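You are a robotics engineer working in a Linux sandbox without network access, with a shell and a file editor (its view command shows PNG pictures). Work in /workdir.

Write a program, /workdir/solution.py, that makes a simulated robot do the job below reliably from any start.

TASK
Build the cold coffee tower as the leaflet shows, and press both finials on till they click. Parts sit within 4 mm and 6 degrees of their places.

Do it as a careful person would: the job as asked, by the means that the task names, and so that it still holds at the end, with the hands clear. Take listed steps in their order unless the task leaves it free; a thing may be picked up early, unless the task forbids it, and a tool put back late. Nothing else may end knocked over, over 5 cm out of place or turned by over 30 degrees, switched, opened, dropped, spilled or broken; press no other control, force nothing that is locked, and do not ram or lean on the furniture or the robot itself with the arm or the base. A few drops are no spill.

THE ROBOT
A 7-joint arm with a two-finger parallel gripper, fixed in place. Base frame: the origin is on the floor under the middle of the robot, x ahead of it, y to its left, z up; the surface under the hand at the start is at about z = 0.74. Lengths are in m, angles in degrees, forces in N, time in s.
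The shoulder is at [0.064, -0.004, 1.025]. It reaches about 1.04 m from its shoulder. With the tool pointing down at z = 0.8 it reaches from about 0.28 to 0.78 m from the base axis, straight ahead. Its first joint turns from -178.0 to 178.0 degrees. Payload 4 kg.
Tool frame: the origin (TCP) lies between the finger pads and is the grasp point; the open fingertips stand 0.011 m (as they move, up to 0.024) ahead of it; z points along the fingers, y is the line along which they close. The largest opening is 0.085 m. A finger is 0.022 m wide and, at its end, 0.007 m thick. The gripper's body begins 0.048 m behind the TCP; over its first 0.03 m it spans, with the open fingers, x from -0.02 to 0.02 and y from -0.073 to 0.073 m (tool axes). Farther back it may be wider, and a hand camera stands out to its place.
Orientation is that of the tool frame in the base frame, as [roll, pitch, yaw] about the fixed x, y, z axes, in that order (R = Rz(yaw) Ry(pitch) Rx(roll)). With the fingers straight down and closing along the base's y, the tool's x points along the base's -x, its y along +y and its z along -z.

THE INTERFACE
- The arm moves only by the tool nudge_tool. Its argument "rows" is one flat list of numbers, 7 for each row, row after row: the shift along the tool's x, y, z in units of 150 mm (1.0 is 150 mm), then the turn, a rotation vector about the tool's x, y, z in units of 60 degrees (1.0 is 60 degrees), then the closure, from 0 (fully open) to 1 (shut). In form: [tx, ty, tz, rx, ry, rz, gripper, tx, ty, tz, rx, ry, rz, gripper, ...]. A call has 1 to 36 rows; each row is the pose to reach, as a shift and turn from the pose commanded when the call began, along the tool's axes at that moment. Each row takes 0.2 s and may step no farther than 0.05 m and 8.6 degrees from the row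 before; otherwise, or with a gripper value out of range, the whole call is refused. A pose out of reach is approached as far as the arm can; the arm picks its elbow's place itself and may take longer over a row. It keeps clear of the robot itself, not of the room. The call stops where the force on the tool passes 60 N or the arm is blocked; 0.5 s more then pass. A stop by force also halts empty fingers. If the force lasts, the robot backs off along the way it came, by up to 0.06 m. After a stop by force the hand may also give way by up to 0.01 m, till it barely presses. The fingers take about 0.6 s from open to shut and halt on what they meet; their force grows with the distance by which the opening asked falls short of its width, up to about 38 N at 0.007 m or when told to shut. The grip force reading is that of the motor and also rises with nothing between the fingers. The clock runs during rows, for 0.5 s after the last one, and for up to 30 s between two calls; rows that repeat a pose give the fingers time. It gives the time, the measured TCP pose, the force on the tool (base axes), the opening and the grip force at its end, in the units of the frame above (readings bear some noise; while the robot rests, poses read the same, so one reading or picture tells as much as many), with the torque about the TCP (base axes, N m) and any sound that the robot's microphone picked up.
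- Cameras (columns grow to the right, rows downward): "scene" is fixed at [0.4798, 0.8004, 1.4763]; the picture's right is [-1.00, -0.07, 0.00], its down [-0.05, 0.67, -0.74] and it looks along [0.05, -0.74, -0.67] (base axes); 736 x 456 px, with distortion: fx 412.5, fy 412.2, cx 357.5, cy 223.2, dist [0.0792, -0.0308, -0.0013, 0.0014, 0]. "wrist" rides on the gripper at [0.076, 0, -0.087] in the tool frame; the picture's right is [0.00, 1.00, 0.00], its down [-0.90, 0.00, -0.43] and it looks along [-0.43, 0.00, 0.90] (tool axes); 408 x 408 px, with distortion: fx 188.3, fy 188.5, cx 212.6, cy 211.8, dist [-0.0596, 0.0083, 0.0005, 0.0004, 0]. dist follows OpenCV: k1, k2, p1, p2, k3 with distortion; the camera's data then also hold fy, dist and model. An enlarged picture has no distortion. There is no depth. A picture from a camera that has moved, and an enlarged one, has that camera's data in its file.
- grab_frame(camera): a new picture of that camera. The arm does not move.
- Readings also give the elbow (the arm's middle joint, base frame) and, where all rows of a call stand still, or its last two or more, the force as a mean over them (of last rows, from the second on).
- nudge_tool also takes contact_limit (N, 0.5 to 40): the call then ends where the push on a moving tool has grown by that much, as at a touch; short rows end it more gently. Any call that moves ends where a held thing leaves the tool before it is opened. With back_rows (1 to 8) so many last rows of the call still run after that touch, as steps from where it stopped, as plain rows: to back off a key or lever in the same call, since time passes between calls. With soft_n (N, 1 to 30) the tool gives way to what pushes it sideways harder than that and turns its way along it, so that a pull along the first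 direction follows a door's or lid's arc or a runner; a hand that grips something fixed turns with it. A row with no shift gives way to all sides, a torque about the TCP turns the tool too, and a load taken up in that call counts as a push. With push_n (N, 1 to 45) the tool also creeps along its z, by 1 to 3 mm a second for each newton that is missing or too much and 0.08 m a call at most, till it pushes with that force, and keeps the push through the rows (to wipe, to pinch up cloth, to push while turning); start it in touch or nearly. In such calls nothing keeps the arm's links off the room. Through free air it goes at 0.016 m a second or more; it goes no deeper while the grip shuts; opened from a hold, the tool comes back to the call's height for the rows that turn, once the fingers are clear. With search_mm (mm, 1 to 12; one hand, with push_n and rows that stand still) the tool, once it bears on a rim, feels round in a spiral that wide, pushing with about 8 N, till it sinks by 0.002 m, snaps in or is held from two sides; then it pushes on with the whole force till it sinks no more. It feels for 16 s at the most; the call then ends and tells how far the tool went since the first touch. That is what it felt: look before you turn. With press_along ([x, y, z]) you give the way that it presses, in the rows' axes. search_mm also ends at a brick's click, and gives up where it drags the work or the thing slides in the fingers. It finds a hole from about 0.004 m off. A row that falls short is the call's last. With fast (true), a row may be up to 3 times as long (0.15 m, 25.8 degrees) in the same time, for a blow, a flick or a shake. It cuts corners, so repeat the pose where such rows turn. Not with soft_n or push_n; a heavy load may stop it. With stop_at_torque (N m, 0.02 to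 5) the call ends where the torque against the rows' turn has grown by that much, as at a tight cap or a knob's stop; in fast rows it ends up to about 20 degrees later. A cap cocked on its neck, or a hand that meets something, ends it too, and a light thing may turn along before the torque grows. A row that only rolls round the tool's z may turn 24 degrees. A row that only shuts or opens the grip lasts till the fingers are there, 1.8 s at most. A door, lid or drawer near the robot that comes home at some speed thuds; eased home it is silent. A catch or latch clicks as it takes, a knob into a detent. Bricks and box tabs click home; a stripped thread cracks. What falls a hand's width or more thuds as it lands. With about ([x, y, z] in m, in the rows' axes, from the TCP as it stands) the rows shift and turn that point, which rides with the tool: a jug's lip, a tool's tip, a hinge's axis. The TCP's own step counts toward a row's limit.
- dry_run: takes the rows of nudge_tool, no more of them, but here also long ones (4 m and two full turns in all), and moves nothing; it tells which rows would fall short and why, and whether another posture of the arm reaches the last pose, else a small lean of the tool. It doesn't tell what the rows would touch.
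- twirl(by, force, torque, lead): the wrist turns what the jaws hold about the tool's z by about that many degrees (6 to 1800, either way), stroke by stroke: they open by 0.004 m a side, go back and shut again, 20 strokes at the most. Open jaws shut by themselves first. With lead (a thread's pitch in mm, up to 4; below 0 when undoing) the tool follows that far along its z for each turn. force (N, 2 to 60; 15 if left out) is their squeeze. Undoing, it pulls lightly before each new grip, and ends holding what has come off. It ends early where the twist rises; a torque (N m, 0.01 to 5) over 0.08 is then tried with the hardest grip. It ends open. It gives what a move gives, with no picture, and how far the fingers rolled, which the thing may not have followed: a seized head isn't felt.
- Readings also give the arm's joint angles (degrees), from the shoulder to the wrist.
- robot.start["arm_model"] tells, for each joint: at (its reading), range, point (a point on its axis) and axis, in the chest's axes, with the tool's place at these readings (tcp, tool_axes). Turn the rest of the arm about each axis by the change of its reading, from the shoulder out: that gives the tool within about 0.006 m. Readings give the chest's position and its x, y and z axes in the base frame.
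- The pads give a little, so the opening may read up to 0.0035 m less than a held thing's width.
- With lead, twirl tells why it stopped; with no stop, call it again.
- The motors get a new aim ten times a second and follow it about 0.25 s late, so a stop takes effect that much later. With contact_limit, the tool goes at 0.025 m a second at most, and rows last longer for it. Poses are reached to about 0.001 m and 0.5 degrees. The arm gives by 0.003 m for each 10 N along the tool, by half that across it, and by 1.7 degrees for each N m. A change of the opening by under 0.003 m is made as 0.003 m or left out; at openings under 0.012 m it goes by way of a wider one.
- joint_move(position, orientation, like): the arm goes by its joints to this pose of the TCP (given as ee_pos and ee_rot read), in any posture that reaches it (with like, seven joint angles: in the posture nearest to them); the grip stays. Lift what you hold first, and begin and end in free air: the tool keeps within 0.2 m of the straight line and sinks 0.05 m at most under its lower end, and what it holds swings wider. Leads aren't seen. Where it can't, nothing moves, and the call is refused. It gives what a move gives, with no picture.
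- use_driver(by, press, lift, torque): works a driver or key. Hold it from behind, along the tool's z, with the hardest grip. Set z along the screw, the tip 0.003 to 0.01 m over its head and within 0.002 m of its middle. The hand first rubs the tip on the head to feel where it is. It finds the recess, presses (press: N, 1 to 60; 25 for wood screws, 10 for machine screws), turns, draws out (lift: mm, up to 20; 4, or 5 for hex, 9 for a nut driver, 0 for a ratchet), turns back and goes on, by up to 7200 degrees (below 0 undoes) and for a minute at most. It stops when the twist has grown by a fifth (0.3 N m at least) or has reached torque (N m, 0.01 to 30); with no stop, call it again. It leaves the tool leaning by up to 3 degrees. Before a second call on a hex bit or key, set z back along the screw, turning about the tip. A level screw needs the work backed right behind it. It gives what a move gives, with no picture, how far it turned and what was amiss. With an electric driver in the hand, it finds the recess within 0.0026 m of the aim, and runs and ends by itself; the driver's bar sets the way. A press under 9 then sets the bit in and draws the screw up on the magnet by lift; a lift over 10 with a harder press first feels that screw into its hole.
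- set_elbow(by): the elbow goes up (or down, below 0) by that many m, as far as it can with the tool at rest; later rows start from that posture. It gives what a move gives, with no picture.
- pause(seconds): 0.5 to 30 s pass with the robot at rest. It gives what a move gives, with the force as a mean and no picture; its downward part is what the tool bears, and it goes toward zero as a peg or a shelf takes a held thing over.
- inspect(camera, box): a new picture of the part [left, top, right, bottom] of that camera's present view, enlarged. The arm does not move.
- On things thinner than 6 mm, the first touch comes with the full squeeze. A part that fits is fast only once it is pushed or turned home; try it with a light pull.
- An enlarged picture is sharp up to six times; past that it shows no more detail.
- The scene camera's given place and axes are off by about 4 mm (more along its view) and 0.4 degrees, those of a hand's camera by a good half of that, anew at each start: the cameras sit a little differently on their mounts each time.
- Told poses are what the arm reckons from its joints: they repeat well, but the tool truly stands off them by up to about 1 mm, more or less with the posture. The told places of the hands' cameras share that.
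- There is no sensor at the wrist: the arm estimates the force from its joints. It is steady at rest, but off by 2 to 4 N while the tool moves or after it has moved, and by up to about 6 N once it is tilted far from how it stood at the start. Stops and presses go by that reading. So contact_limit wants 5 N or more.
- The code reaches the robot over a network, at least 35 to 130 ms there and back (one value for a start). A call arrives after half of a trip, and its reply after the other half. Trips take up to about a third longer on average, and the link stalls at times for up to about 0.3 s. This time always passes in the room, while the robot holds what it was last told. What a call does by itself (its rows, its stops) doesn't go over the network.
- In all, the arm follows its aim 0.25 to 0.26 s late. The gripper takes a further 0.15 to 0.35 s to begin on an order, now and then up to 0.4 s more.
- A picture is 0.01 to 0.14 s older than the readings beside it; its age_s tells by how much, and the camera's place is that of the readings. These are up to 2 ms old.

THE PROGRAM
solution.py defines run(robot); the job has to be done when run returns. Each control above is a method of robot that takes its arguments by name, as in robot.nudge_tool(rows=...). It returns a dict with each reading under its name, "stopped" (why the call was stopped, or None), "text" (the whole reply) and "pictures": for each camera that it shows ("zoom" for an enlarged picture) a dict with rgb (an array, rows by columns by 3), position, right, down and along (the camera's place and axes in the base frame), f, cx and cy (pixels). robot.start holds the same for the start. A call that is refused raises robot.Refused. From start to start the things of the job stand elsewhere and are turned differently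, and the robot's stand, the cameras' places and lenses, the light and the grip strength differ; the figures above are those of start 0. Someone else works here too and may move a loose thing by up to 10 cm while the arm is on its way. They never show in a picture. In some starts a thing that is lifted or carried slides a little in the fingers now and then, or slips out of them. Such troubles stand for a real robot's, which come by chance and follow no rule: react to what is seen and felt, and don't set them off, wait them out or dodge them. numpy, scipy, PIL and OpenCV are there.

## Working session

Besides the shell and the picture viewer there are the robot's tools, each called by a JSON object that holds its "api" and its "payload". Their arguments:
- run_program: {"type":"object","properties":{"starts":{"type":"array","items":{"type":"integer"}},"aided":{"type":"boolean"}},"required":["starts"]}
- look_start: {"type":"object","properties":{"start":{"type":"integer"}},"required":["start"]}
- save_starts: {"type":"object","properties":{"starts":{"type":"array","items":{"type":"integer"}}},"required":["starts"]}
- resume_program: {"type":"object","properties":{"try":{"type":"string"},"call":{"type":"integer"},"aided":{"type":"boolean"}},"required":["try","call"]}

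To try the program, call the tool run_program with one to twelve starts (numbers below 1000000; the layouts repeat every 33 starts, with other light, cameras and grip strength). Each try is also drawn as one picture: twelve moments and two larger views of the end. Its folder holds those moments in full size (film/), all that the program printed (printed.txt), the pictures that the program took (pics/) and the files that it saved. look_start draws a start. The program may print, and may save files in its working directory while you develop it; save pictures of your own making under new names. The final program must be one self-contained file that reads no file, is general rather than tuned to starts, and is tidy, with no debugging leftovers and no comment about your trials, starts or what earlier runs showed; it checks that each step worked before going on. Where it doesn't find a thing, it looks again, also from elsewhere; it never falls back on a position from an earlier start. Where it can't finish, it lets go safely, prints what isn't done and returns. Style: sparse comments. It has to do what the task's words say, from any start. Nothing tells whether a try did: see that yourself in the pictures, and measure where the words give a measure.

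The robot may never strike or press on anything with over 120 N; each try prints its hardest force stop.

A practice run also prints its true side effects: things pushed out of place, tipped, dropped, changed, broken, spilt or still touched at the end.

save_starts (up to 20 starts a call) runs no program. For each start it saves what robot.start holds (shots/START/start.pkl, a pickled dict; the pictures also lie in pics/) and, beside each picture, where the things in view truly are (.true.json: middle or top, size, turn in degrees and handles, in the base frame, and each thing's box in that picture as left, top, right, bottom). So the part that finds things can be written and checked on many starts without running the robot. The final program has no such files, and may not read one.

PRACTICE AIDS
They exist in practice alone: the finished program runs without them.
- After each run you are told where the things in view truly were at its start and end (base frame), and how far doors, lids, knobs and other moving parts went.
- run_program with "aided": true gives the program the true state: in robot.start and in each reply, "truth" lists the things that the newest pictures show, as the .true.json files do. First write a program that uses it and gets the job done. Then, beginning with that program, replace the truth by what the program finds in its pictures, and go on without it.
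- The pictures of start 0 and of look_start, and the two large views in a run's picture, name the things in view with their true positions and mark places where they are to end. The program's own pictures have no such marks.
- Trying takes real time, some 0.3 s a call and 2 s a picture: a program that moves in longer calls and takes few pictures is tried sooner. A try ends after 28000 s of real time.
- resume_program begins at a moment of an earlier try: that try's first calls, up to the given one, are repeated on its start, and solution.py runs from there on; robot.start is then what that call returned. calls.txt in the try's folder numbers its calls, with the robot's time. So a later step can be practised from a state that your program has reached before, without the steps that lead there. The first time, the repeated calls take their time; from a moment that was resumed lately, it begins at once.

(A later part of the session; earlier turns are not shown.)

```bash
cd /workdir; cat dev/m8_job.py
```

```text
# ---------------------------------------------------------------- the job

# The leaflet's steps: the part, its place along the base, its foot's height, and how deep it goes in (mm).
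Step = namedtuple('Step', 'kind x z depth')
STEPS = [Step(*s) for s in (
    ('base', 0, 0, 0), ('carafe', 0, 22, 3), ('medium post', -PIN_X, 22, 18), ('medium post', PIN_X, 22, 18),
    ('shelf', 0, 112, 30), ('funnel', 0, 98, 26), ('short post', -PIN_X, 124, 18), ('short post', PIN_X, 124, 18),
    ('shelf', 0, 174, 30), ('beaker', 0, 171, 15), ('basket', 0, 203, 45), ('disc', 0, 254, 6),
    ('long post', -PIN_X, 186, 18), ('long post', PIN_X, 186, 18), ('shelf', 0, 301, 30),
    ('finial', -PIN_X, 313, 18), ('finial', PIN_X, 313, 18), ('valve', 0, 287, 26), ('flask', 0, 321, 14),
    ('lid', 0, 394, 7))]
HOVER = 0.025
PRESENT = 0.17
SURVEY_BOX, FINGER_BOX, WHOLE_BOX = (92, 20, 332, 260), (112, 170, 312, 370), (0, 0, 408, 408)


def stations(side):
    ys = np.linspace(0.5, -0.5, 6) * (1 if side > 0 else -1)
    return ([gaze([0.4, y, 1.15], -EZ, turn(EZ, 55) @ [0.4, y, 0]) for y in ys]
            + [gaze([0.63 - 0.1 * abs(y), y, 1.15], [0.05, 0, -1], turn(EZ, -30) @ [0.6, y, 0]) for y in ys[::-1]])


def supports(step):
    """The steps whose parts the step's part goes onto."""
    before = STEPS[:STEPS.index(step)]
    if step.kind == 'shelf':
        return before[-2:]
    return [s for s in before if s.x == step.x or s.kind == 'base'][-1:]


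def rested(thing, others):
    """The thing set exactly upright and onto its footing, where it is nearly so."""
    middle = thing.middle
    if thing.tilt < 4:
        thing = Thing(thing.kind, frame(swing(thing.T[:3, 2], EZ), middle) @ shifted(thing.T, -middle))
    if thing.kind != 'leaflet':
        floor = footing(thing.kind, 0 if thing.tilt < 4 else 90, middle[None, :2], others)[0]
        drop = carry(thing.T, cloud(thing.kind))[:, 2].min() - floor
        if abs(drop) < 3 * MM:
            thing = Thing(thing.kind, shifted(thing.T, -EZ * drop))
    return thing


class Job:
    """`ghosts` are parts at the places where they were last known; `fast` are the finials that have clicked."""

    def __init__(self, robot):
        self.arm = Arm(robot)
        self.error, self.tint, self.table = np.eye(4), None, None
        self.loose, self.tower, self.held = [], {}, None
        self.ghosts, self.studied, self.fast = [], [], set()
        self.tower_in_doubt = False

    @property
    def things(self):
        return [*self.tower.values(), *self.loose]

    @property
    def load(self):
        return self.held.points[::3] if self.held else np.zeros((0, 3))

    def others(self, thing):
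        return [t for t in self.things if t is not thing]

    def room(self, without=None):
        return Room(self.arm.kinematics, self.others(without) + self.ghosts)

    def missing(self):
        kinds = [t.kind for t in self.things + [self.held] if t]
        return [k for k in SOLIDS for _ in range(COUNT[k] - kinds.count(k))]

    def undone(self):
        return [s for s in STEPS if s not in self.tower or (s.kind == 'finial' and s not in self.fast)]

    def travel(self, T, q):
        """Goes to T by a clear way; tells whether there was one."""
        arm = self.arm
        arm.raise_elbow()
        legs = self.room().route(arm.pose, arm.q, T, q, max(arm.gap, arm.opening), self.held)
        if legs is not None:
            arm.follow(legs)
            self.check_hold()
        return legs is not None

    def has_slipped_out(self):
        return self.held and (self.arm.gap < width_of(self.held.kind) - 5 * MM or 'left the tool' in (self.arm.stopped or ''))

    def check_hold(self):
        if self.has_slipped_out():
            raise Trouble(f'the {self.held.kind} slipped out')

    # ------------------------------------------------------------ looking

    def look(self, box):
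        view = View(self.arm.picture(box), self.error, self.arm.gap, self.tint, self.held)
        self.tint = view.tint
        D.view(view, self)  #D
        return view

    def survey(self):
        arm = self.arm
        arm.move(shifted(arm.pose, EZ * max(0, 1.05 - arm.pose[2, 3])))
        poses = np.array(stations(arm.pose[1, 3]))
        views, fingers = [], []
        for T, q in zip(poses, arm.kinematics.solve(poses)[0]):
            if self.travel(T, q):
                views.append(self.look(SURVEY_BOX))
                if len(views) == 3:
                    fingers.append(self.look(FINGER_BOX))
        self.table = table_top(views)
        boards = find(views, self.table, [], [k for k in self.missing() if k in BOARDS])
        self.error = calibrate(views, [b for b in boards if b.kind != 'leaflet'], fingers)
        self.take_note(boards)
        self.take_note(find(views, self.table, self.things, self.missing()))
        D.log('survey', untwist(self.error).round(4), self.missing())  #D

    def take_note(self, found):
        for thing in found:
            D.log('  found', thing.kind, thing.middle.round(3), round(thing.tilt), *getattr(thing, 'stats', ()), quiet=len(found) > 5)  #D
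            thing = rested(thing, self.things)
            ghosts = [g for g in self.ghosts if g.kind == thing.kind]
            if ghosts:
                self.ghosts.remove(min(ghosts, key=lambda g: np.linalg.norm(g.middle - thing.middle)))
            if thing.kind == 'base':
                self.tower = {STEPS[0]: thing}
            else:
                self.loose.append(thing)

    def lose(self, thing):
        self.loose.remove(thing)
        self.ghosts.append(thing)

    def drop_absent(self, views):
        """Gives up the loose parts in whose places the views show bare table; tells whether there were any."""
        canvases, absent = [Canvas(v, self.table, self.things) for v in views], False
        for part in [t for t in self.loose if t.kind in BANDS]:
            bare = np.concatenate([c.bareness(part) for c in canvases])
            if len(bare) > 80 and bare.mean() > 2:
                D.log('  absent', part.kind, part.middle.round(3), bare.mean().round(2), len(bare))  #D
                self.lose(part)
                absent = True
        return absent

    def presence(self, thing, views):
        """How well the views bear the thing out, by its edges and its colours; None if they hardly show it."""
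        gain, _, count = worth(thing, [Canvas(v, self.table, self.others(thing)) for v in views])
        support = refine(thing, views, self.things, [MM, MM, 0.3 * MM, 0.005, 0.005, 0.01], 2 * MM)[1]
        D.log(f'  presence {thing.kind} s{support:.2f} g{gain / max(count, 1):.1f} n{count:.0f}', D.off(thing), quiet=support + 0.06 * gain / max(count, 1) > 0.25)  #D
        return support + 0.06 * gain / count if count > 150 else None

    def view_anew(self, spot, radius, earlier):
        """Goes where the spot can be seen, away from the earlier views, and takes a picture of it; or None."""
        distance = 0.2 + radius
        ways = np.vstack([[EZ]] + [unit(ring(8) * slope + EZ) for slope in (0.3, 0.7, 1.3)])
        marks = spot + ring(8) * min(radius, 0.05) / 2
        cost = []
        for way in ways:
            eye = spot + way * distance
            blocked = np.any([cast(t.solids, t.T, eye, unit(marks - eye))[0] < distance - 0.03 for t in self.things], 0)
            near = sum(max(0, 1 - angle(way, v.T[:3, 3] - spot) / 35) for v in earlier)
            cost += [4 * np.mean(blocked) + 4 * near + 2 * (1 - way[2])] * 8
        poses = np.array([gaze(spot + way * distance, -way, heading) for way in ways for heading in ring(8)])
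        room = self.room()
        q, strain = room.postures(poses)
        cost = cost + strain + 0.3 * np.abs(q - self.arm.joints).max(1)
        order = np.argsort(cost)[:min(40, np.isfinite(cost).sum())]
        if len(order):
            clear, high = room.clearances(q[order], OPEN, self.load)
            for i in order[(clear > 0.025) & (high > 0.06)][:4]:
                if self.travel(poses[i], q[i]):
                    return self.look(self.arm.box_for(spot[None], radius))
        return None

    def seek(self, spot, radius):
        """Looks round a spot from several sides for what is missing."""
        D.log(' seek', self.missing(), spot.round(3), radius)  #D
        views = []
        allowed = np.linalg.norm(np.indices(CELLS).transpose(1, 2, 0) * CELL + CORNER - spot[:2], axis=2) < 1.3 * radius
        for _ in range(3):
            view = self.view_anew(spot, radius, views)
            if view is None:
                break
            views.append(view)
            if len(views) > 1:
                self.drop_absent(views)
                found = find(views, self.table, self.things, self.missing(), allowed)
                self.take_note(found)
                if found:
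                    break

    def search(self):
        """Looks for the missing parts: where they last were, and then all over the table."""
        for ghost in list(self.ghosts):
            if ghost in self.ghosts:
                self.seek(np.r_[ghost.middle[:2], TABLE + 0.02], 0.16)
        if any(k in BANDS or k == 'base' for k in self.missing()):
            D.log(' search all', self.missing())  #D
            ys = np.linspace(0.5, -0.5, 6) * np.sign(self.arm.pose[1, 3] + 1e-9)
            spots = [(0.36, y, TABLE) for y in ys] + [(0.66, y, TABLE) for y in ys[::-1]]
            views = [v for spot in spots if (v := self.view_anew(np.array(spot), 0.22, []))]
            self.drop_absent(views)
            self.take_note(find(views, self.table, self.things, self.missing()))
        self.ghosts = []

    def study(self, part):
        """Takes a close look at a part that doesn't stand upright."""
        self.lose(part)
        known = list(self.loose)
        self.seek(part.middle, np.linalg.norm(BOUNDS[part.kind][1] - BOUNDS[part.kind][0]) / 2 + 0.02)
        self.studied += [t for t in self.loose if t not in known]

    def relocate(self, part, views, reach):
        """Corrects the part's pose by the views, the last of which has to bear it out."""
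        spread = [reach, reach] + ([1e-5, 1e-4, 1e-4, 0.05] if part.tilt < 1 else [0.2 * MM, 0.03, 0.03, 0.08])
        thing, support = refine(part, views, self.others(part), spread, reach)
        D.log(f'  relocate {part.kind} s{support:.2f}', ((thing.middle - part.middle) / MM).round(1), f'{apart(thing.T, part.T)[1]:.1f}deg', D.off(thing))  #D
        part.T = thing.T
        presence = self.presence(part, views[-1:])
        if presence is not None and presence < PRESENT + (0.1 if part.kind == 'shelf' else 0):
            self.lose(part)
            raise Trouble(f'the {part.kind} is not where it was')

    def fit_grip(self, view):
        """Finds how the held part sits in the fingers now."""
        held, to_camera = self.held, inv(MOUNT @ self.error)
        screens = hand_screens(view)[:1]

        def fit(start, slack, reach):
            T = twist(start) @ held.T
            spread = [slack, 0.3 * MM, slack, 0.004, 15 * slack, 0.004]
            x, [(support, n)] = fit_edges([(view, held.solids, lambda x: to_camera @ twist(x) @ T, screens)], spread, reach)
            return support * n / (n + 30), twist(x) @ T

        support, T = fit(np.zeros(6), 0.5 * MM, 1.5 * MM)
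        slipped = max((fit([x * MM, 0, z * MM, 0, np.radians(a), 0], 4 * MM, 3 * MM)
                       for x, z in ((0, 0), (0, 6), (6, 0), (-6, 0)) for a in (0, 7, -7)), key=lambda f: f[0])
        D.log(f'  grip s{support:.2f}', D.tw(T @ inv(held.T)), f'free s{slipped[0]:.2f}', D.tw(slipped[1] @ inv(held.T)), D.off(Thing(held.kind, view.tool @ T)))  #D
        if slipped[0] > 1.15 * support + 0.02:
            support, T = slipped
        self.held = view.held = Thing(held.kind, T)
        return support

    def fit_tower(self, views, focus, play):
        """Lays the tower on the views: as a whole, and the parts in focus each with some play of its own.
        Returns how well it is borne out."""
        parts = [self.tower[s] for s in focus]
        centre = parts[0].middle
        near = sorted((t for t in self.tower.values() if t not in parts), key=lambda t: cKDTree(t.points).query(centre)[0])

        def pose(thing, x):
            own = x[4 + 2 * parts.index(thing):][:2] if thing in parts else (0, 0)
            return frame(turn(EZ, np.degrees(x[3])), centre + x[:3]) @ shifted(thing.T, np.r_[own, 0] - centre)

        seen = [(v, t) for v in views for t in parts + near[:5] if shows(v, t)]
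        x, support = fit_edges([(v, t.solids, lambda x, v=v, t=t: inv(v.T) @ pose(t, x), screens_for(t, v, self.things))
                                for v, t in seen], [1.5 * MM, 1.5 * MM, 0.5 * MM, 0.01] + [play] * 2 * len(parts), 2.5 * MM)
        D.log('  tower', D.tw(x[:4]), (x[4:] / MM).round(1), ' '.join(f'{t.kind[:4]}{s:.2f}/{n}' for (_, t), (s, n) in zip(seen, support)))  #D
        overall = sum(s * n for s, n in support) / (1 + sum(n for _, n in support))
        x[2] = 0
        for thing in self.tower.values() if overall > 0.15 else ():
            thing.T = pose(thing, x)
        return overall

    # ------------------------------------------------------------ handling

    def seat(self, step):
        """Where the step's part belongs, on the parts below it as they stand."""
        base = self.tower[STEPS[0]].T
        below = np.array([self.tower[s].T[:3, 3] for s in supports(step)])
        T = base @ frame(p=[step.x * MM, 0, step.z * MM])
        if step.x == 0 or supports(step) != STEPS[:1]:
            T[:2, 3] = below[:, :2].mean(0)
        if step.kind == 'shelf':
            T[:3, :3] = swing(T[:3, 0], (below[1] - below[0]) * [1, 1, 0]) @ T[:3, :3]
        return T

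    def plan_for(self, part, step, bound=np.inf, without=None):
        ledge = {'shelf': -np.inf, 'finial': 2 * MM}.get(step.kind, 0 if step.x else step.depth * MM)
        return plan_pick(self.room(without or part), part, [self.seat(step)], self.arm.joints, step.depth * MM + HOVER, ledge, bound)

    def stand_off(self, T, q):
        """The poses back along the tool's axis that the arm can reach, farthest first, with their joint angles."""
        poses = np.array([backed(T, d) for d in (STAND_OFF, 0.06, 0.035)])
        qs, ok = self.arm.kinematics.solve(poses, q)
        ok &= self.room().self_clearance(poses) > 0.01
        ok[-1] = True
        return list(zip(poses[ok], qs[ok]))

    def take(self, plan):
        arm, part = self.arm, plan.part
        grasp = inv(part.T) @ plan.pose
        D.log(f' take {part.kind} c{plan.cost:.1f} lean {angle(grasp[:3, 2], -EZ) * np.sign(grasp[2, 0]):.0f}', (grasp[:3, 3] / MM).round(), 'q', np.degrees(plan.q).round())  #D
        arm.opening = plan.opening
        if not any(self.travel(T, q) for T, q in self.stand_off(plan.pose, plan.q)):
            raise Trouble(f'no clear way to the {part.kind}')
        away = arm.pose
        views = [self.look(WHOLE_BOX)]
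        if self.drop_absent(views):
            raise Trouble('something has been moved')
< truncated lines 300-342 >
...)
                return self.check_hold()

    def lookouts(self, hover, q, marks):
        """Poses at and beside hover from which the marks show past the hand and its load, best first."""
        poses = np.array([hover] + [shifted(hover, u * 0.042) for u in ring(8) @ swing(EX, hover[:3, 1] * [1, 1, 0]).T])
        qs, ok = self.arm.kinematics.solve(poses, q)
        clear = self.room().clearances(qs, self.arm.gap, self.load)[0]
        ok &= clear > min(clear[0], 0.012) - MM
        ok[0] = True
        seen = []
        for T in poses:
            eye = (T @ MOUNT)[:3, 3]
            screens = (hand_solids(self.arm.gap), T), (self.held.solids, T @ self.held.T)
            free = np.all([np.isinf(cast(*s, eye, unit(marks - eye))[0]) for s in screens], 0)
            seen.append(np.mean(free & (unit(marks - eye) @ (T @ MOUNT)[:3, 2] > 0.75)))
        seen[0] += 0.2
        return [(poses[i], qs[i]) for i in np.argsort(seen)[::-1] if ok[i]]

    def sight(self, step):
        """Brings the held part over its place and measures both; returns the plan and the part's goal."""
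        arm, rise = self.arm, step.depth * MM + HOVER
        entry = self.seat(step)[:3, 3] + EZ * step.depth * MM
        marks = np.vstack([self.tower[s].points for s in supports(step)])
        marks = marks[(marks[:, 2] > entry[2] - 0.025)
                      & (np.linalg.norm(marks - entry, axis=1) < (0.09 if step.kind == 'shelf' else 0.04))]
        for plan in plan_place(self.room(), self.held, [self.seat(step)], arm.joints, rise)[:4]:
            if any(self.travel(T, q) for T, q in self.lookouts(shifted(plan.pose, EZ * rise), plan.q, marks)[:2]):
                break
        else:
            raise Trouble(f'no way to set the {step.kind} in its place')
        D.log(f' put c{plan.cost:.1f}', 'q', np.degrees(plan.q).round())  #D
        spin = inv(self.seat(step)) @ plan.part.T
        view = self.look(arm.box_for(np.vstack([marks, carry(arm.pose, self.held.points)]), 0.012))
        self.fit_grip(view)
        if self.fit_tower([view], supports(step), 0.4 * MM) < 0.18:
            self.tower_in_doubt = True
            raise Trouble('the tower is not as it was')
        return plan, self.seat(step) @ spin

    def put_on(self, step):
        """Sets the held part at its place on the tower, trying a little to each side if it doesn't go in."""
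        arm, depth = self.arm, step.depth * MM
        arm.clicked = False
        for offset in np.array([0 * EX, 0 * EX, EX, -EX, EY, -EY]) * 1.8 * MM:
            plan, goal = self.sight(step)
            goal = shifted(goal, swing(EY, plan.pose[:3, 1] * [1, 1, 0]) @ offset)
            place = goal @ inv(self.held.T)
            if self.room().access(place, Thing(step.kind, goal))[0] <= 0:
                continue
            hover = shifted(place, EZ * (depth + HOVER))
            arm.move(hover, shifted(place, EZ * (depth + 6 * MM)), step=0.025)
            for limit in (8, 13):
                if arm.pose[2, 3] > place[2, 3] + (8 if step.kind == 'finial' else 2.5) * MM:
                    arm.feel(shifted(place, -EZ * 2 * MM), limit)
                    self.check_hold()
                    D.log('  inserted', ((arm.pose[:3, 3] - place[:3, 3]) / MM).round(1), arm.force, arm.stopped and 'touch')  #D
            if arm.pose[2, 3] <= place[2, 3] + (8 if step.kind == 'finial' else 2.5) * MM:
                self.tower[step] = Thing(step.kind, goal)
                if step.kind == 'finial':
                    if not (SKIP_PRESS and step.x < 0): self.press_held(step, place)  #D
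                    if 0:  #D
                     self.press_held(step, place)
                return self.let_go(plan.opening)
            arm.move(hover, step=0.01)
        raise Trouble(f'the {step.kind} does not go home')

    def press_held(self, step, place):
        arm = self.arm
        arm.feel(shifted(place, -EZ * 0.011), 35, 1.5 * MM)
        D.log('  pressed', ((arm.pose[:3, 3] - place[:3, 3]) / MM).round(1), arm.force, arm.clicked)  #D
        arm.send([arm.pose] * 2)
        if arm.clicked:
            self.fast.add(step)

    def press_top(self, step):
        """Presses a finial that sits on its pin with the shut fingertips."""
        arm, finial = self.arm, self.tower[step]
        room, tip = self.room(finial), hand_boxes(0)[0, 1, 2]
        poses = np.array([backed(frame(turn(EZ, heading) @ turn(EY, 180 + lean), carry(finial.T, EZ * 0.031)), tip)
                          for heading in range(0, 360, 30) for lean in (0, 15, -15, 30, -30)])
        q, cost = workable(room, poses, HOVER)
        cost += 8 * (1 + poses[:, 2, 2]) + 0.1 * np.abs(q - arm.joints).max(1)
        cost[room.clearances(q, 0)[0] < 8 * MM] = np.inf
        arm.opening, arm.clicked = 0, False
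        for i in np.argsort(cost)[:min(5, np.isfinite(cost).sum())]:
            hover = shifted(poses[i], EZ * HOVER)
            if self.travel(hover, arm.kinematics.solve(hover[None], q[i])[0][0]):
                arm.move(shifted(poses[i], EZ * 0.012))
                arm.feel(shifted(poses[i], -EZ * 0.012), 36, 2 * MM)
                D.log('  pressed top', ((arm.pose[:3, 3] - poses[i][:3, 3]) / MM).round(1), arm.force, arm.clicked, f'lean {angle(poses[i][:3, 2], -EZ):.0f}')  #D
                if arm.clicked:
                    self.fast.add(step)
                arm.move(hover, step=0.012)
                self.tower_in_doubt |= not self.confirm(step)
                return
        raise Trouble('no way to press the finial')

    def let_go(self, opening):
        arm = self.arm
        self.held = None
        arm.grip(opening)
        start = arm.pose
        arm.move(backed(start, 0.03), step=0.012)
        arm.move(self.stand_off(start, arm.q)[0][0], step=0.03)

    def confirm(self, step, view=None):
        """Whether the step's part sits in its place, by the view given or else by two new ones."""
        part, views = self.tower[step], []
        for view in [view] * bool(view) + [None] * 2:
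            view = view or self.view_anew(part.middle, np.ptp(BOUNDS[part.kind], axis=0).max() / 2 + 0.025, views)
            if view:
                views.append(view)
                self.fit_tower([view], [step], 0.7 * MM)
                if (self.presence(part, [view]) or 0) > PRESENT:
                    return True
        return False

    def check_tower(self):
        """Looks the tower over: finds it again if it has been moved, strikes off the parts that have
        left it, and counts in a lost part that has fallen into its place."""
        base, views = self.tower[STEPS[0]], []
        half = (max(t.points[:, 2].max() for t in self.tower.values()) - TABLE) / 2
        for _ in range(2):
            view = self.view_anew(base.T[:3, 3] + EZ * half, 0.2, views)
            views += [view] if view else []
        if (self.presence(base, views) or 1) < 0.3:
            for moved in find(views, self.table, self.loose, ['base']):
                shift = min(turns_of('shelf', rested(moved, []).T), key=lambda T: apart(T, base.T)[1]) @ inv(base.T)
                D.log('  base moved', D.tw(inv(base.T) @ shift @ base.T))  #D
                for part in self.tower.values():
                    part.T = shift @ part.T
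        self.fit_tower(views, STEPS[:1], 1e-5)
        for step in list(self.tower)[1:]:
            if (self.presence(self.tower[step], views) or 1) < 0.05 and not self.confirm(step):
                self.ghosts.append(self.tower.pop(step))
                self.fast.discard(step)
        for step in self.undone()[:1]:
            if step.kind in self.missing() and step not in self.tower:
                self.tower[step] = Thing(step.kind, self.seat(step))
                if self.confirm(step):
                    self.ghosts = [g for g in self.ghosts if g.kind != step.kind]
                else:
                    del self.tower[step]
        self.tower_in_doubt = False

    def free_places(self, part):
        """Poses on clear stretches of the table in which the part could rest, nearest first."""
        cells = np.argwhere(ndimage.binary_erosion(self.table, iterations=14))
        spots = cells[(cells % 4 == 0).all(1)] * CELL + CORNER
        space = cKDTree(self.room(part).points[:, :2]).query(spots)[0] - np.ptp(BOUNDS[part.kind], axis=0).max() / 2
        cost = (np.linalg.norm(spots - part.middle[:2], axis=1) + 3 * np.abs(np.linalg.norm(spots, axis=1) - 0.48)
                + 10 * np.maximum(0, 0.08 - space) + 3 * np.maximum(0, 0.25 - np.linalg.norm(spots - self.tower[STEPS[0]].middle[:2], axis=1)))
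        cost[space < 0.02] = np.inf
        for _ in range(3):
            if np.isfinite(cost.min()):
                spot = spots[cost.argmin()]
                cost[np.linalg.norm(spots - spot, axis=1) < 0.12] = np.inf
                for tilt in sorted(RESTS.get(part.kind, (0,)), key=lambda t: abs(t - part.tilt))[:2]:
                    for yaw in range(0, 360, 45) if tilt % 180 or part.kind == 'shelf' else (0,):
                        yield frame(turn(EZ, yaw), np.r_[spot, TABLE]) @ resting(part.kind, tilt)

    def put_down(self, goals):
        """Sets the held part on the table."""
        arm = self.arm
        plans = plan_place(self.room(), self.held, goals, arm.joints, LIFT)
        plan = next((p for p in plans[:4] if self.travel(shifted(p.pose, EZ * LIFT), p.q)), None)
        if plan is None:
            raise Trouble(f'no place to set the {self.held.kind} down')
        self.fit_grip(self.look(arm.box_for(carry(arm.pose, self.held.points), 0.012)))
        place = plan.part.T @ inv(self.held.T)
        arm.move(shifted(place, EZ * 0.012), step=0.02)
        arm.feel(shifted(place, -EZ * 2 * MM), step=2 * MM)
        self.check_hold()
        self.loose.append(plan.part)
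        self.let_go(plan.opening)

    def rearrange(self, part, step):
        """Frees a part that can't be taken for the step: moves what is on or beside it, or lays it anew."""
        blockers = self.room(part).buried(part)
        if not blockers:
            for goal in self.free_places(part):
                if self.plan_for(Thing(part.kind, goal), step, 8, part):
                    plan = plan_pick(self.room(part), part, [goal], self.arm.joints, LIFT)
                    if plan:
                        self.take(plan)
                        return self.put_down([goal])
            tree = cKDTree(part.points)
            gaps = {t: tree.query(t.points)[0].min() for t in self.loose if t is not part and t.kind in BANDS}
            blockers = sorted((t for t in gaps if gaps[t] < 0.06), key=gaps.get)
        for thing in blockers:
            goals = list(self.free_places(thing))[:10]
            plan = goals and not self.room(thing).buried(thing) and plan_pick(self.room(thing), thing, goals, self.arm.joints, LIFT)
            if plan:
                self.take(plan)
                return self.put_down(goals)
        raise Trouble(f'no way to take the {part.kind}')

    def advance(self, step):
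        """Does the next thing that the step needs."""
        if step in self.tower:
            return self.press_top(step)
        parts = [t for t in self.loose if t.kind == step.kind]
        if not parts:
            self.search()
            if step not in self.tower and not any(t.kind == step.kind for t in self.loose):
                raise Stuck(f'the {step.kind} is not to be found')
            return
        unclear = [p for p in parts if p not in self.studied and (p.tilt > 1 or p.kind == 'finial')]
        if unclear:
            return self.study(unclear[0])
        plan = None
        for part in parts:
            if not self.room(part).buried(part):
                plan = self.plan_for(part, step, plan.cost if plan else np.inf) or plan
        if plan is None:
            return self.rearrange(min(parts, key=lambda p: len(self.room(p).buried(p))), step)
        self.take(plan)
        self.put_on(step)
        if not self.confirm(step, self.look(self.arm.box_for(self.tower[step].points, 0.025))):
            self.ghosts.append(self.tower.pop(step))
            self.fast.discard(step)
            self.tower_in_doubt = True
            raise Trouble(f'the {step.kind} is not in its place')

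    def empty_hand(self):
        arm = self.arm
        if self.has_slipped_out():
            ghost = Thing(self.held.kind, arm.pose @ self.held.T)
            self.ghosts.append(Thing(ghost.kind, shifted(ghost.T, EZ * (TABLE - ghost.points[:, 2].min()))))
            self.tower_in_doubt |= np.linalg.norm((ghost.middle - self.tower[STEPS[0]].middle)[:2]) < 0.17
            self.held = None
            arm.grip(0.04)
        elif self.held:
            self.put_down(list(self.free_places(Thing(self.held.kind, arm.pose @ self.held.T))))

    def build(self):
        if self.table is None:  #D
         self.survey()
        self.search()
        tries, checked = Counter(), False
        while self.undone() or not checked:
            step = (self.undone() or STEPS[:1])[0]
            D.step(self, step, tries[step])  #D
            tries[step] += 1
            if tries[step] > 20:
                raise Stuck(f'the {step.kind} failed too often')
            try:
                self.empty_hand()
                checked = bool(self.tower) and not self.undone()
                if self.tower_in_doubt or checked:
                    self.check_tower()
                elif self.ghosts:
                    self.search()
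                else:
                    self.advance(step)
            except Trouble as trouble:
                print(f'{step.kind}: {trouble}')
                D.log('TROUBLE', trouble)  #D

    def stand_clear(self):
        """Sets down what is still held and takes the open hand well away from everything."""
        arm = self.arm
        try:
            self.empty_hand()
        except Trouble:
            for _ in range(6):
                arm.feel(shifted(arm.aim, -EZ * 0.09))
                if arm.stopped:
                    break
            self.let_go(arm.gap + 0.012)
        arm.opening = max(arm.opening, 0.03)
        room, poses = self.room(), np.array(stations(1))
        q, cost = room.postures(poses)
        cost += np.linalg.norm(poses[:, :3, 3] - arm.pose[:3, 3], axis=1)
        cost[room.tree.query(poses[:, :3, 3])[0] < 0.18] = np.inf
        if room.clearances(arm.q[None], OPEN)[0][0] < 0.03:
            any(self.travel(poses[i], q[i]) for i in np.argsort(cost)[:np.isfinite(cost).sum()])


def run(robot):
    return D.run(robot)  #D
    job = Job(robot)
    try:
        job.build()
    except (Stuck, Trouble) as reason:
        print(f'Stopped: {reason}.')
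    try:
        job.stand_clear()
    except Trouble as trouble:
        print(f'The hand may not be clear: {trouble}.')
    left = [f'{s.kind} (not clicked)' if s in job.tower else s.kind for s in job.undone()]
    print('Not done: ' + ', '.join(left) if left else 'The tower is built and both finials have clicked.')
```

```bash
cd /workdir; sed -n 296,346p dev/m8_job.py; cat dev/m7_move.py dev/m9_dev.py dev/build.py
```

```text
        away = arm.pose
        views = [self.look(WHOLE_BOX)]
        if self.drop_absent(views):
            raise Trouble('something has been moved')
        self.relocate(part, views, 5 * MM)
        try:
            arm.move(backed(part.T @ grasp, 0.035))
            self.relocate(part, views + [self.look(arm.box_for(part.points, 0.008))], 2.5 * MM)
            pick = part.T @ grasp
            if self.room(part).access(pick, part)[0] <= 0:
                raise Trouble(f'no room round the {part.kind}')
            arm.move(backed(pick, 0.033))
            arm.feel(pick, step=5 * MM)
            if arm.is_off(pick, 4 * MM, 3):
                self.lose(part)
                raise Trouble(f'the hand met something at the {part.kind}')
            arm.grip(0)
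            D.log('  gap', arm.gap, D.tw(inv(pick) @ arm.pose), quiet=True)  #D
            if abs(arm.gap - width_of(part.kind)) > 3.5 * MM:
                self.lose(part)
                raise Trouble(f'the fingers missed the {part.kind}')
        except Trouble:
            arm.grip(plan.opening)
            arm.move(away, step=0.015)
            raise
        self.loose.remove(part)
        self.held = Thing(part.kind, inv(grasp))
        arm.move(shifted(pick, EZ * LIFT), step=0.012)
        self.check_hold()
        self.draw_in()

    def draw_in(self):
        """Brings a part that was lifted near the table's edge farther over the table while it is still low."""
        arm, room = self.arm, self.room()
        inside = ndimage.distance_transform_edt(self.table) * CELL

        def margin(shift):
            cell = (carry(arm.pose, self.held.middle)[:2] + shift[:2] - CORNER) / CELL
            return min(0.15, inside[tuple(np.clip(cell, 0, np.subtract(CELLS, 1)).astype(int))])

        shifts = [u * d for d in (0.05, 0.08, 0.11) for u in ring(12) if margin(u * d) > margin(0 * u) + 0.035]
        for shift in sorted(shifts, key=lambda s: -margin(s)):
            q, ok = arm.kinematics.solve(np.array([shifted(arm.pose, shift * t) for t in np.linspace(0, 1, 9)]), arm.joints)
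            clear = room.clearances(q, arm.gap, self.load)[0]
            if ok.all() and clear.min() > min(clear[0] - MM, 0.015):
                D.log('  draw in', shift.round(2), margin(0 * shift).round(2))  #D
                arm.move(shifted(arm.pose, shift), step=0.025)
                return self.check_hold()

    def lookouts(self, hover, q, marks):
        """Poses at and beside hover from which the marks show past the hand and its load, best first."""
# ---------------------------------------------------------------- moving

class Trouble(Exception):
    """Something didn't go as planned."""


class Stuck(Exception):
    """The job can't be finished."""


class Arm:
    """`pose` is the tool's pose as measured; `aim` is the one commanded, from which rows are reckoned."""

    def __init__(self, robot):
        self.robot, self.kinematics = robot, Kinematics(robot.start)
        self.lens = robot.start['pictures']['wrist']
        self.opening, self.clicked = OPEN, False
        self.note(robot.start)

    def note(self, reading):
        self.pose = self.aim = reading_pose(reading)
        self.joints = np.radians(reading['joint angles'])
        self.gap, self.stopped = reading['finger_gap'], reading['stopped']
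        self.clicked |= any(sound in reading['text'].partition('heard:')[2] for sound in ('snap', 'click'))
        self.force = np.array(reading['ft_force']); D.reading(reading)  #D

    @property
    def q(self):
        """The joint angles at which the model's tool stands where the true one does."""
        q, ok = self.kinematics.solve(self.pose[None], self.joints)
        return q[0] if ok[0] else self.joints

    def is_off(self, P, distance, degrees):
        return np.greater(apart(self.pose, P), (distance, degrees)).any()

    def send(self, poses, **options):
        rows = []
        for P in poses:
            x = untwist(inv(self.aim) @ P)
            rows += [*x[:3] / 0.15, *np.degrees(x[3:]) / 60, 1 - min(self.opening / OPEN, 1)]
        try:
            self.note(self.robot.nudge_tool(rows=[float(v) for v in rows], **options))
        except self.robot.Refused as refusal:
            raise Trouble(f'a move was refused: {refusal}') from None
        if options and not self.stopped:
            self.aim = poses[-1]
        elif not self.stopped and not self.is_off(poses[-1], 1.3 * MM, 0.7):
            self.aim = poses[-1] @ twist(0.4 * untwist(inv(poses[-1]) @ self.pose))
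        D.sent(self, poses, options)  #D

    def follow(self, legs, step=0.045):
        rows = []
        for leg in legs:
            rows += spaced([rows[-1] if rows else self.aim, *leg], step)
        while rows:
            n = next((i for i, P in enumerate(rows[:36]) if apart(self.aim, P)[1] > 110), min(36, len(rows)))
            self.send(rows[:n])
            if not self.stopped and self.is_off(rows[n - 1], 4.5 * MM, 1.3):
                self.raise_elbow()
                self.send(spaced([self.aim, rows[n - 1]])[:15])
            if self.stopped or self.is_off(rows[n - 1], 4.5 * MM, 1.3):
                raise Trouble(self.stopped or 'the arm fell short')
            rows = rows[n:]

    def raise_elbow(self):
        if abs(np.sin(self.joints[1]) * np.sin(self.joints[2])) > 0.25:
            self.note(self.robot.set_elbow(by=0.15))
            D.log('  elbow', np.degrees(self.joints).round(), quiet=True)  #D

    def move(self, *poses, step=0.045):
        self.follow([[P] for P in poses], step)

    def feel(self, P, limit=8, step=3 * MM):
        """Goes slowly to P, or until something is touched."""
        self.send(spaced([self.aim, P], max(step, apart(self.aim, P)[0] / 30))[:36], contact_limit=limit)

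    def grip(self, opening):
        self.opening = opening
        self.send([self.aim])

    def picture(self, box):
        reading = self.robot.inspect(camera='wrist', box=[int(v) for v in box])
        D.truth(reading)  #D
        return reading['pictures']['zoom']

    def box_for(self, points, margin):
        """The part of the hand camera's view that takes in the points, with a margin (m) round them."""
        p = carry(inv(self.pose @ MOUNT), points)
        x = (p[:, :2] / np.maximum(p[:, 2:], 0.02)).clip(-1.3, 1.3)
        u = x * (1 + self.lens['dist'][0] * (x ** 2).sum(1, keepdims=True)) * self.lens['f'] + [self.lens['cx'], self.lens['cy']]
        size = self.lens['rgb'].shape[0]
        low, high = u.min(0).clip(0, size), u.max(0).clip(0, size)
        half = int(np.clip((high - low).max() / 2 + margin * self.lens['f'] / max(p[:, 2].mean(), 0.05), 36, size / 2))
        middle = ((low + high) / 2).clip(half, size - half).astype(int)
        return [*(middle - half), *(middle + half)]


import pickle, time, traceback, base64, zlib
NAME={'tower base':'base','tower shelf':'shelf','small carafe':'carafe','china funnel':'funnel','amber beaker':'beaker','grounds basket':'basket','spreader disc':'disc','drip valve':'valve','water flask':'flask','flask lid':'lid'}
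class D:
    f=None;t=0;calls=0;views=[];things=[];stats=[];states={};last=None;t0=time.time();known=set()
    def log(*a,quiet=False):
        s=f'{D.t:.0f} '+' '.join(str(x) for x in a).replace('np.float64','').replace('np.float32','').replace('  ',' ').replace('  ',' ')
        if D.f is None: D.f=open('log.txt','w');D.g=open('calls_log.txt','w')
        if not quiet: D.f.write(s+'\n');D.f.flush()
        D.g.write(s+'\n');D.g.flush()
    def reading(r):
        D.t=r['time'];D.last=r
        extra=[l for l in r['text'].split('\n') if l.split(':')[0] not in('time','ee_pos','ee_rot','ft_force','wrist_torque','finger_gap','grasp_force','joint angles','elbow','chest position','chest axes')]
        extra=[l for l in extra if not l.startswith(('joints allow','mean force'))]
        if extra:
            s=' | '.join(extra)[:300]
            D.log('   text:',s,quiet=not any(w in s for w in('sound','heard','click','thud','left','reach','block','short','crack')) or s.endswith('row 1'))
    def sent(a,poses,o):
        D.calls+=1
        D.log(f'    call {len(poses)} rows',o,'err',D.tw(inv(poses[-1])@a.pose),'F',a.force,'gap',a.gap,'q',np.degrees(a.joints).round(),a.pose[:3,3].round(3),quiet=True)
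    def truth(r):
        t=r.get('truth');D.things=(t.get('things') if isinstance(t,dict) else t) or []
    def view(v,job):
        D.views.append(dict(t=D.t,pic=dict(rgb=v.rgb,f=v.f,cx=v.c[0]+.5,cy=v.c[1]+.5,position=v.told[:3,3],right=v.told[:3,0],down=v.told[:3,1],along=v.told[:3,2]),error=job.error,gap=v.gap,tint=v.tint,
            held=v.held and (v.held.kind,v.held.T.copy()),tower=[(tuple(s),t.T.copy()) for s,t in job.tower.items()],loose=[(t.kind,t.T.copy()) for t in job.loose],truth=D.things))
        D.log('   view',len(D.views)-1,quiet=True)
    def stat(thing,gain,miss,count):
        if count>40: D.stats.append((len(D.views)-1,thing.kind,gain/count,miss,count))
    def tw(x):
        x=untwist(x) if np.ndim(x)==2 else x
        return '('+' '.join(f'{v:.1f}' for v in np.r_[x[:3]*1e3,np.degrees(x[3:])])+')'
    def off(thing):
        c=[t for t in D.things if NAME.get(t['name'],t['name'])==thing.kind]
        if not c: return f'v{len(D.views)-1}'
        mid=lambda t:np.array(t['centre'])-carry(thing.T,EZ*t['size'][2]/2)
        t=min(c,key=lambda t:np.linalg.norm(mid(t)))
        return f"v{len(D.views)-1} true{D.tw(mid(t))} tilt {t['tilt']}/{thing.tilt:.0f}"
    def step(job,step,n):
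        if n: return
        D.log('STEP',STEPS.index(step),step.kind,f'real {time.time()-D.t0:.0f} cpu {time.process_time():.0f}')
        D.states[STEPS.index(step)]=dict(t=D.t,kin=dict(job.arm.kinematics.__dict__),lens={**job.arm.lens,'rgb':np.zeros((408,1),np.uint8)},opening=job.arm.opening,error=job.error,tint=job.tint,table=job.table,
            tower=[(tuple(s),t.T.copy()) for s,t in job.tower.items()],loose=[(t.kind,t.T.copy()) for t in job.loose],ghosts=[(t.kind,t.T.copy()) for t in job.ghosts],fast=[tuple(s) for s in job.fast])
    def restore(s,robot):
        class R: start={**robot.start,'pictures':{'wrist':s['lens']},'arm_model':dict(at=[0]*7,range=[[0,0]]*7,point=np.zeros((7,3)),axis=np.ones((7,3)))}
        job=Job(R);job.arm.robot=robot;job.arm.kinematics.__dict__.update(s['kin']);job.arm.opening=s['opening'];job.error,job.tint,job.table=s['error'],s['tint'],s['table']
        job.tower={Step(*k):Thing(k[0],T) for k,T in s['tower']};job.loose=[Thing(*t) for t in s['loose']];job.ghosts=[Thing(*t) for t in s['ghosts']];job.fast={Step(*k) for k in s['fast']}
        return job
    def run(robot):
        np.set_printoptions(suppress=True,linewidth=200);job=None
        try:
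            if STATE:
                job=D.restore(pickle.loads(zlib.decompress(base64.b64decode(STATE))),robot)
            else: job=Job(robot)
            try: job.build()
            except (Stuck,Trouble) as e: D.log('STUCK',e);print('STUCK',e)
            job.stand_clear()
            D.log('END',len(job.tower),len(job.fast),f'real {time.time()-D.t0:.0f} cpu {time.process_time():.0f}')
        except Exception:
            D.log(traceback.format_exc());print(traceback.format_exc()[-600:])
        pickle.dump(dict(views=D.views,stats=D.stats,states=D.states,table=job.table),open('log.pkl','wb'))
STATE=None
SKIP_PRESS=False
import sys,re
mods='m0_head m1_solids m2_parts m4_colour m3_fit m5_arm m4_find m6_plan m7_move m8_job'.split()
s='\n\n\n'.join(open(f'/workdir/dev/{m}.py').read().strip('\n') for m in mods)+'\n'
if 'final' in sys.argv: s=re.sub(r'(?m)^((?:    )*) (?=self)',r'\1',''.join(l for l in s.splitlines(True) if not l.rstrip().endswith('#D')))
else:
    s+='\n\n'+open('/workdir/dev/m9_dev.py').read()
    for a in sys.argv[1:]:
        if a.isupper(): s+=f'{a}=True\n'
        if a.startswith('stop='): s+=f'STEPS[{a[5:]}:]=[]\n'
open('/workdir/solution.py','w').write(s);compile(s,'solution.py','exec');print(len(s.splitlines()),'lines')
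```

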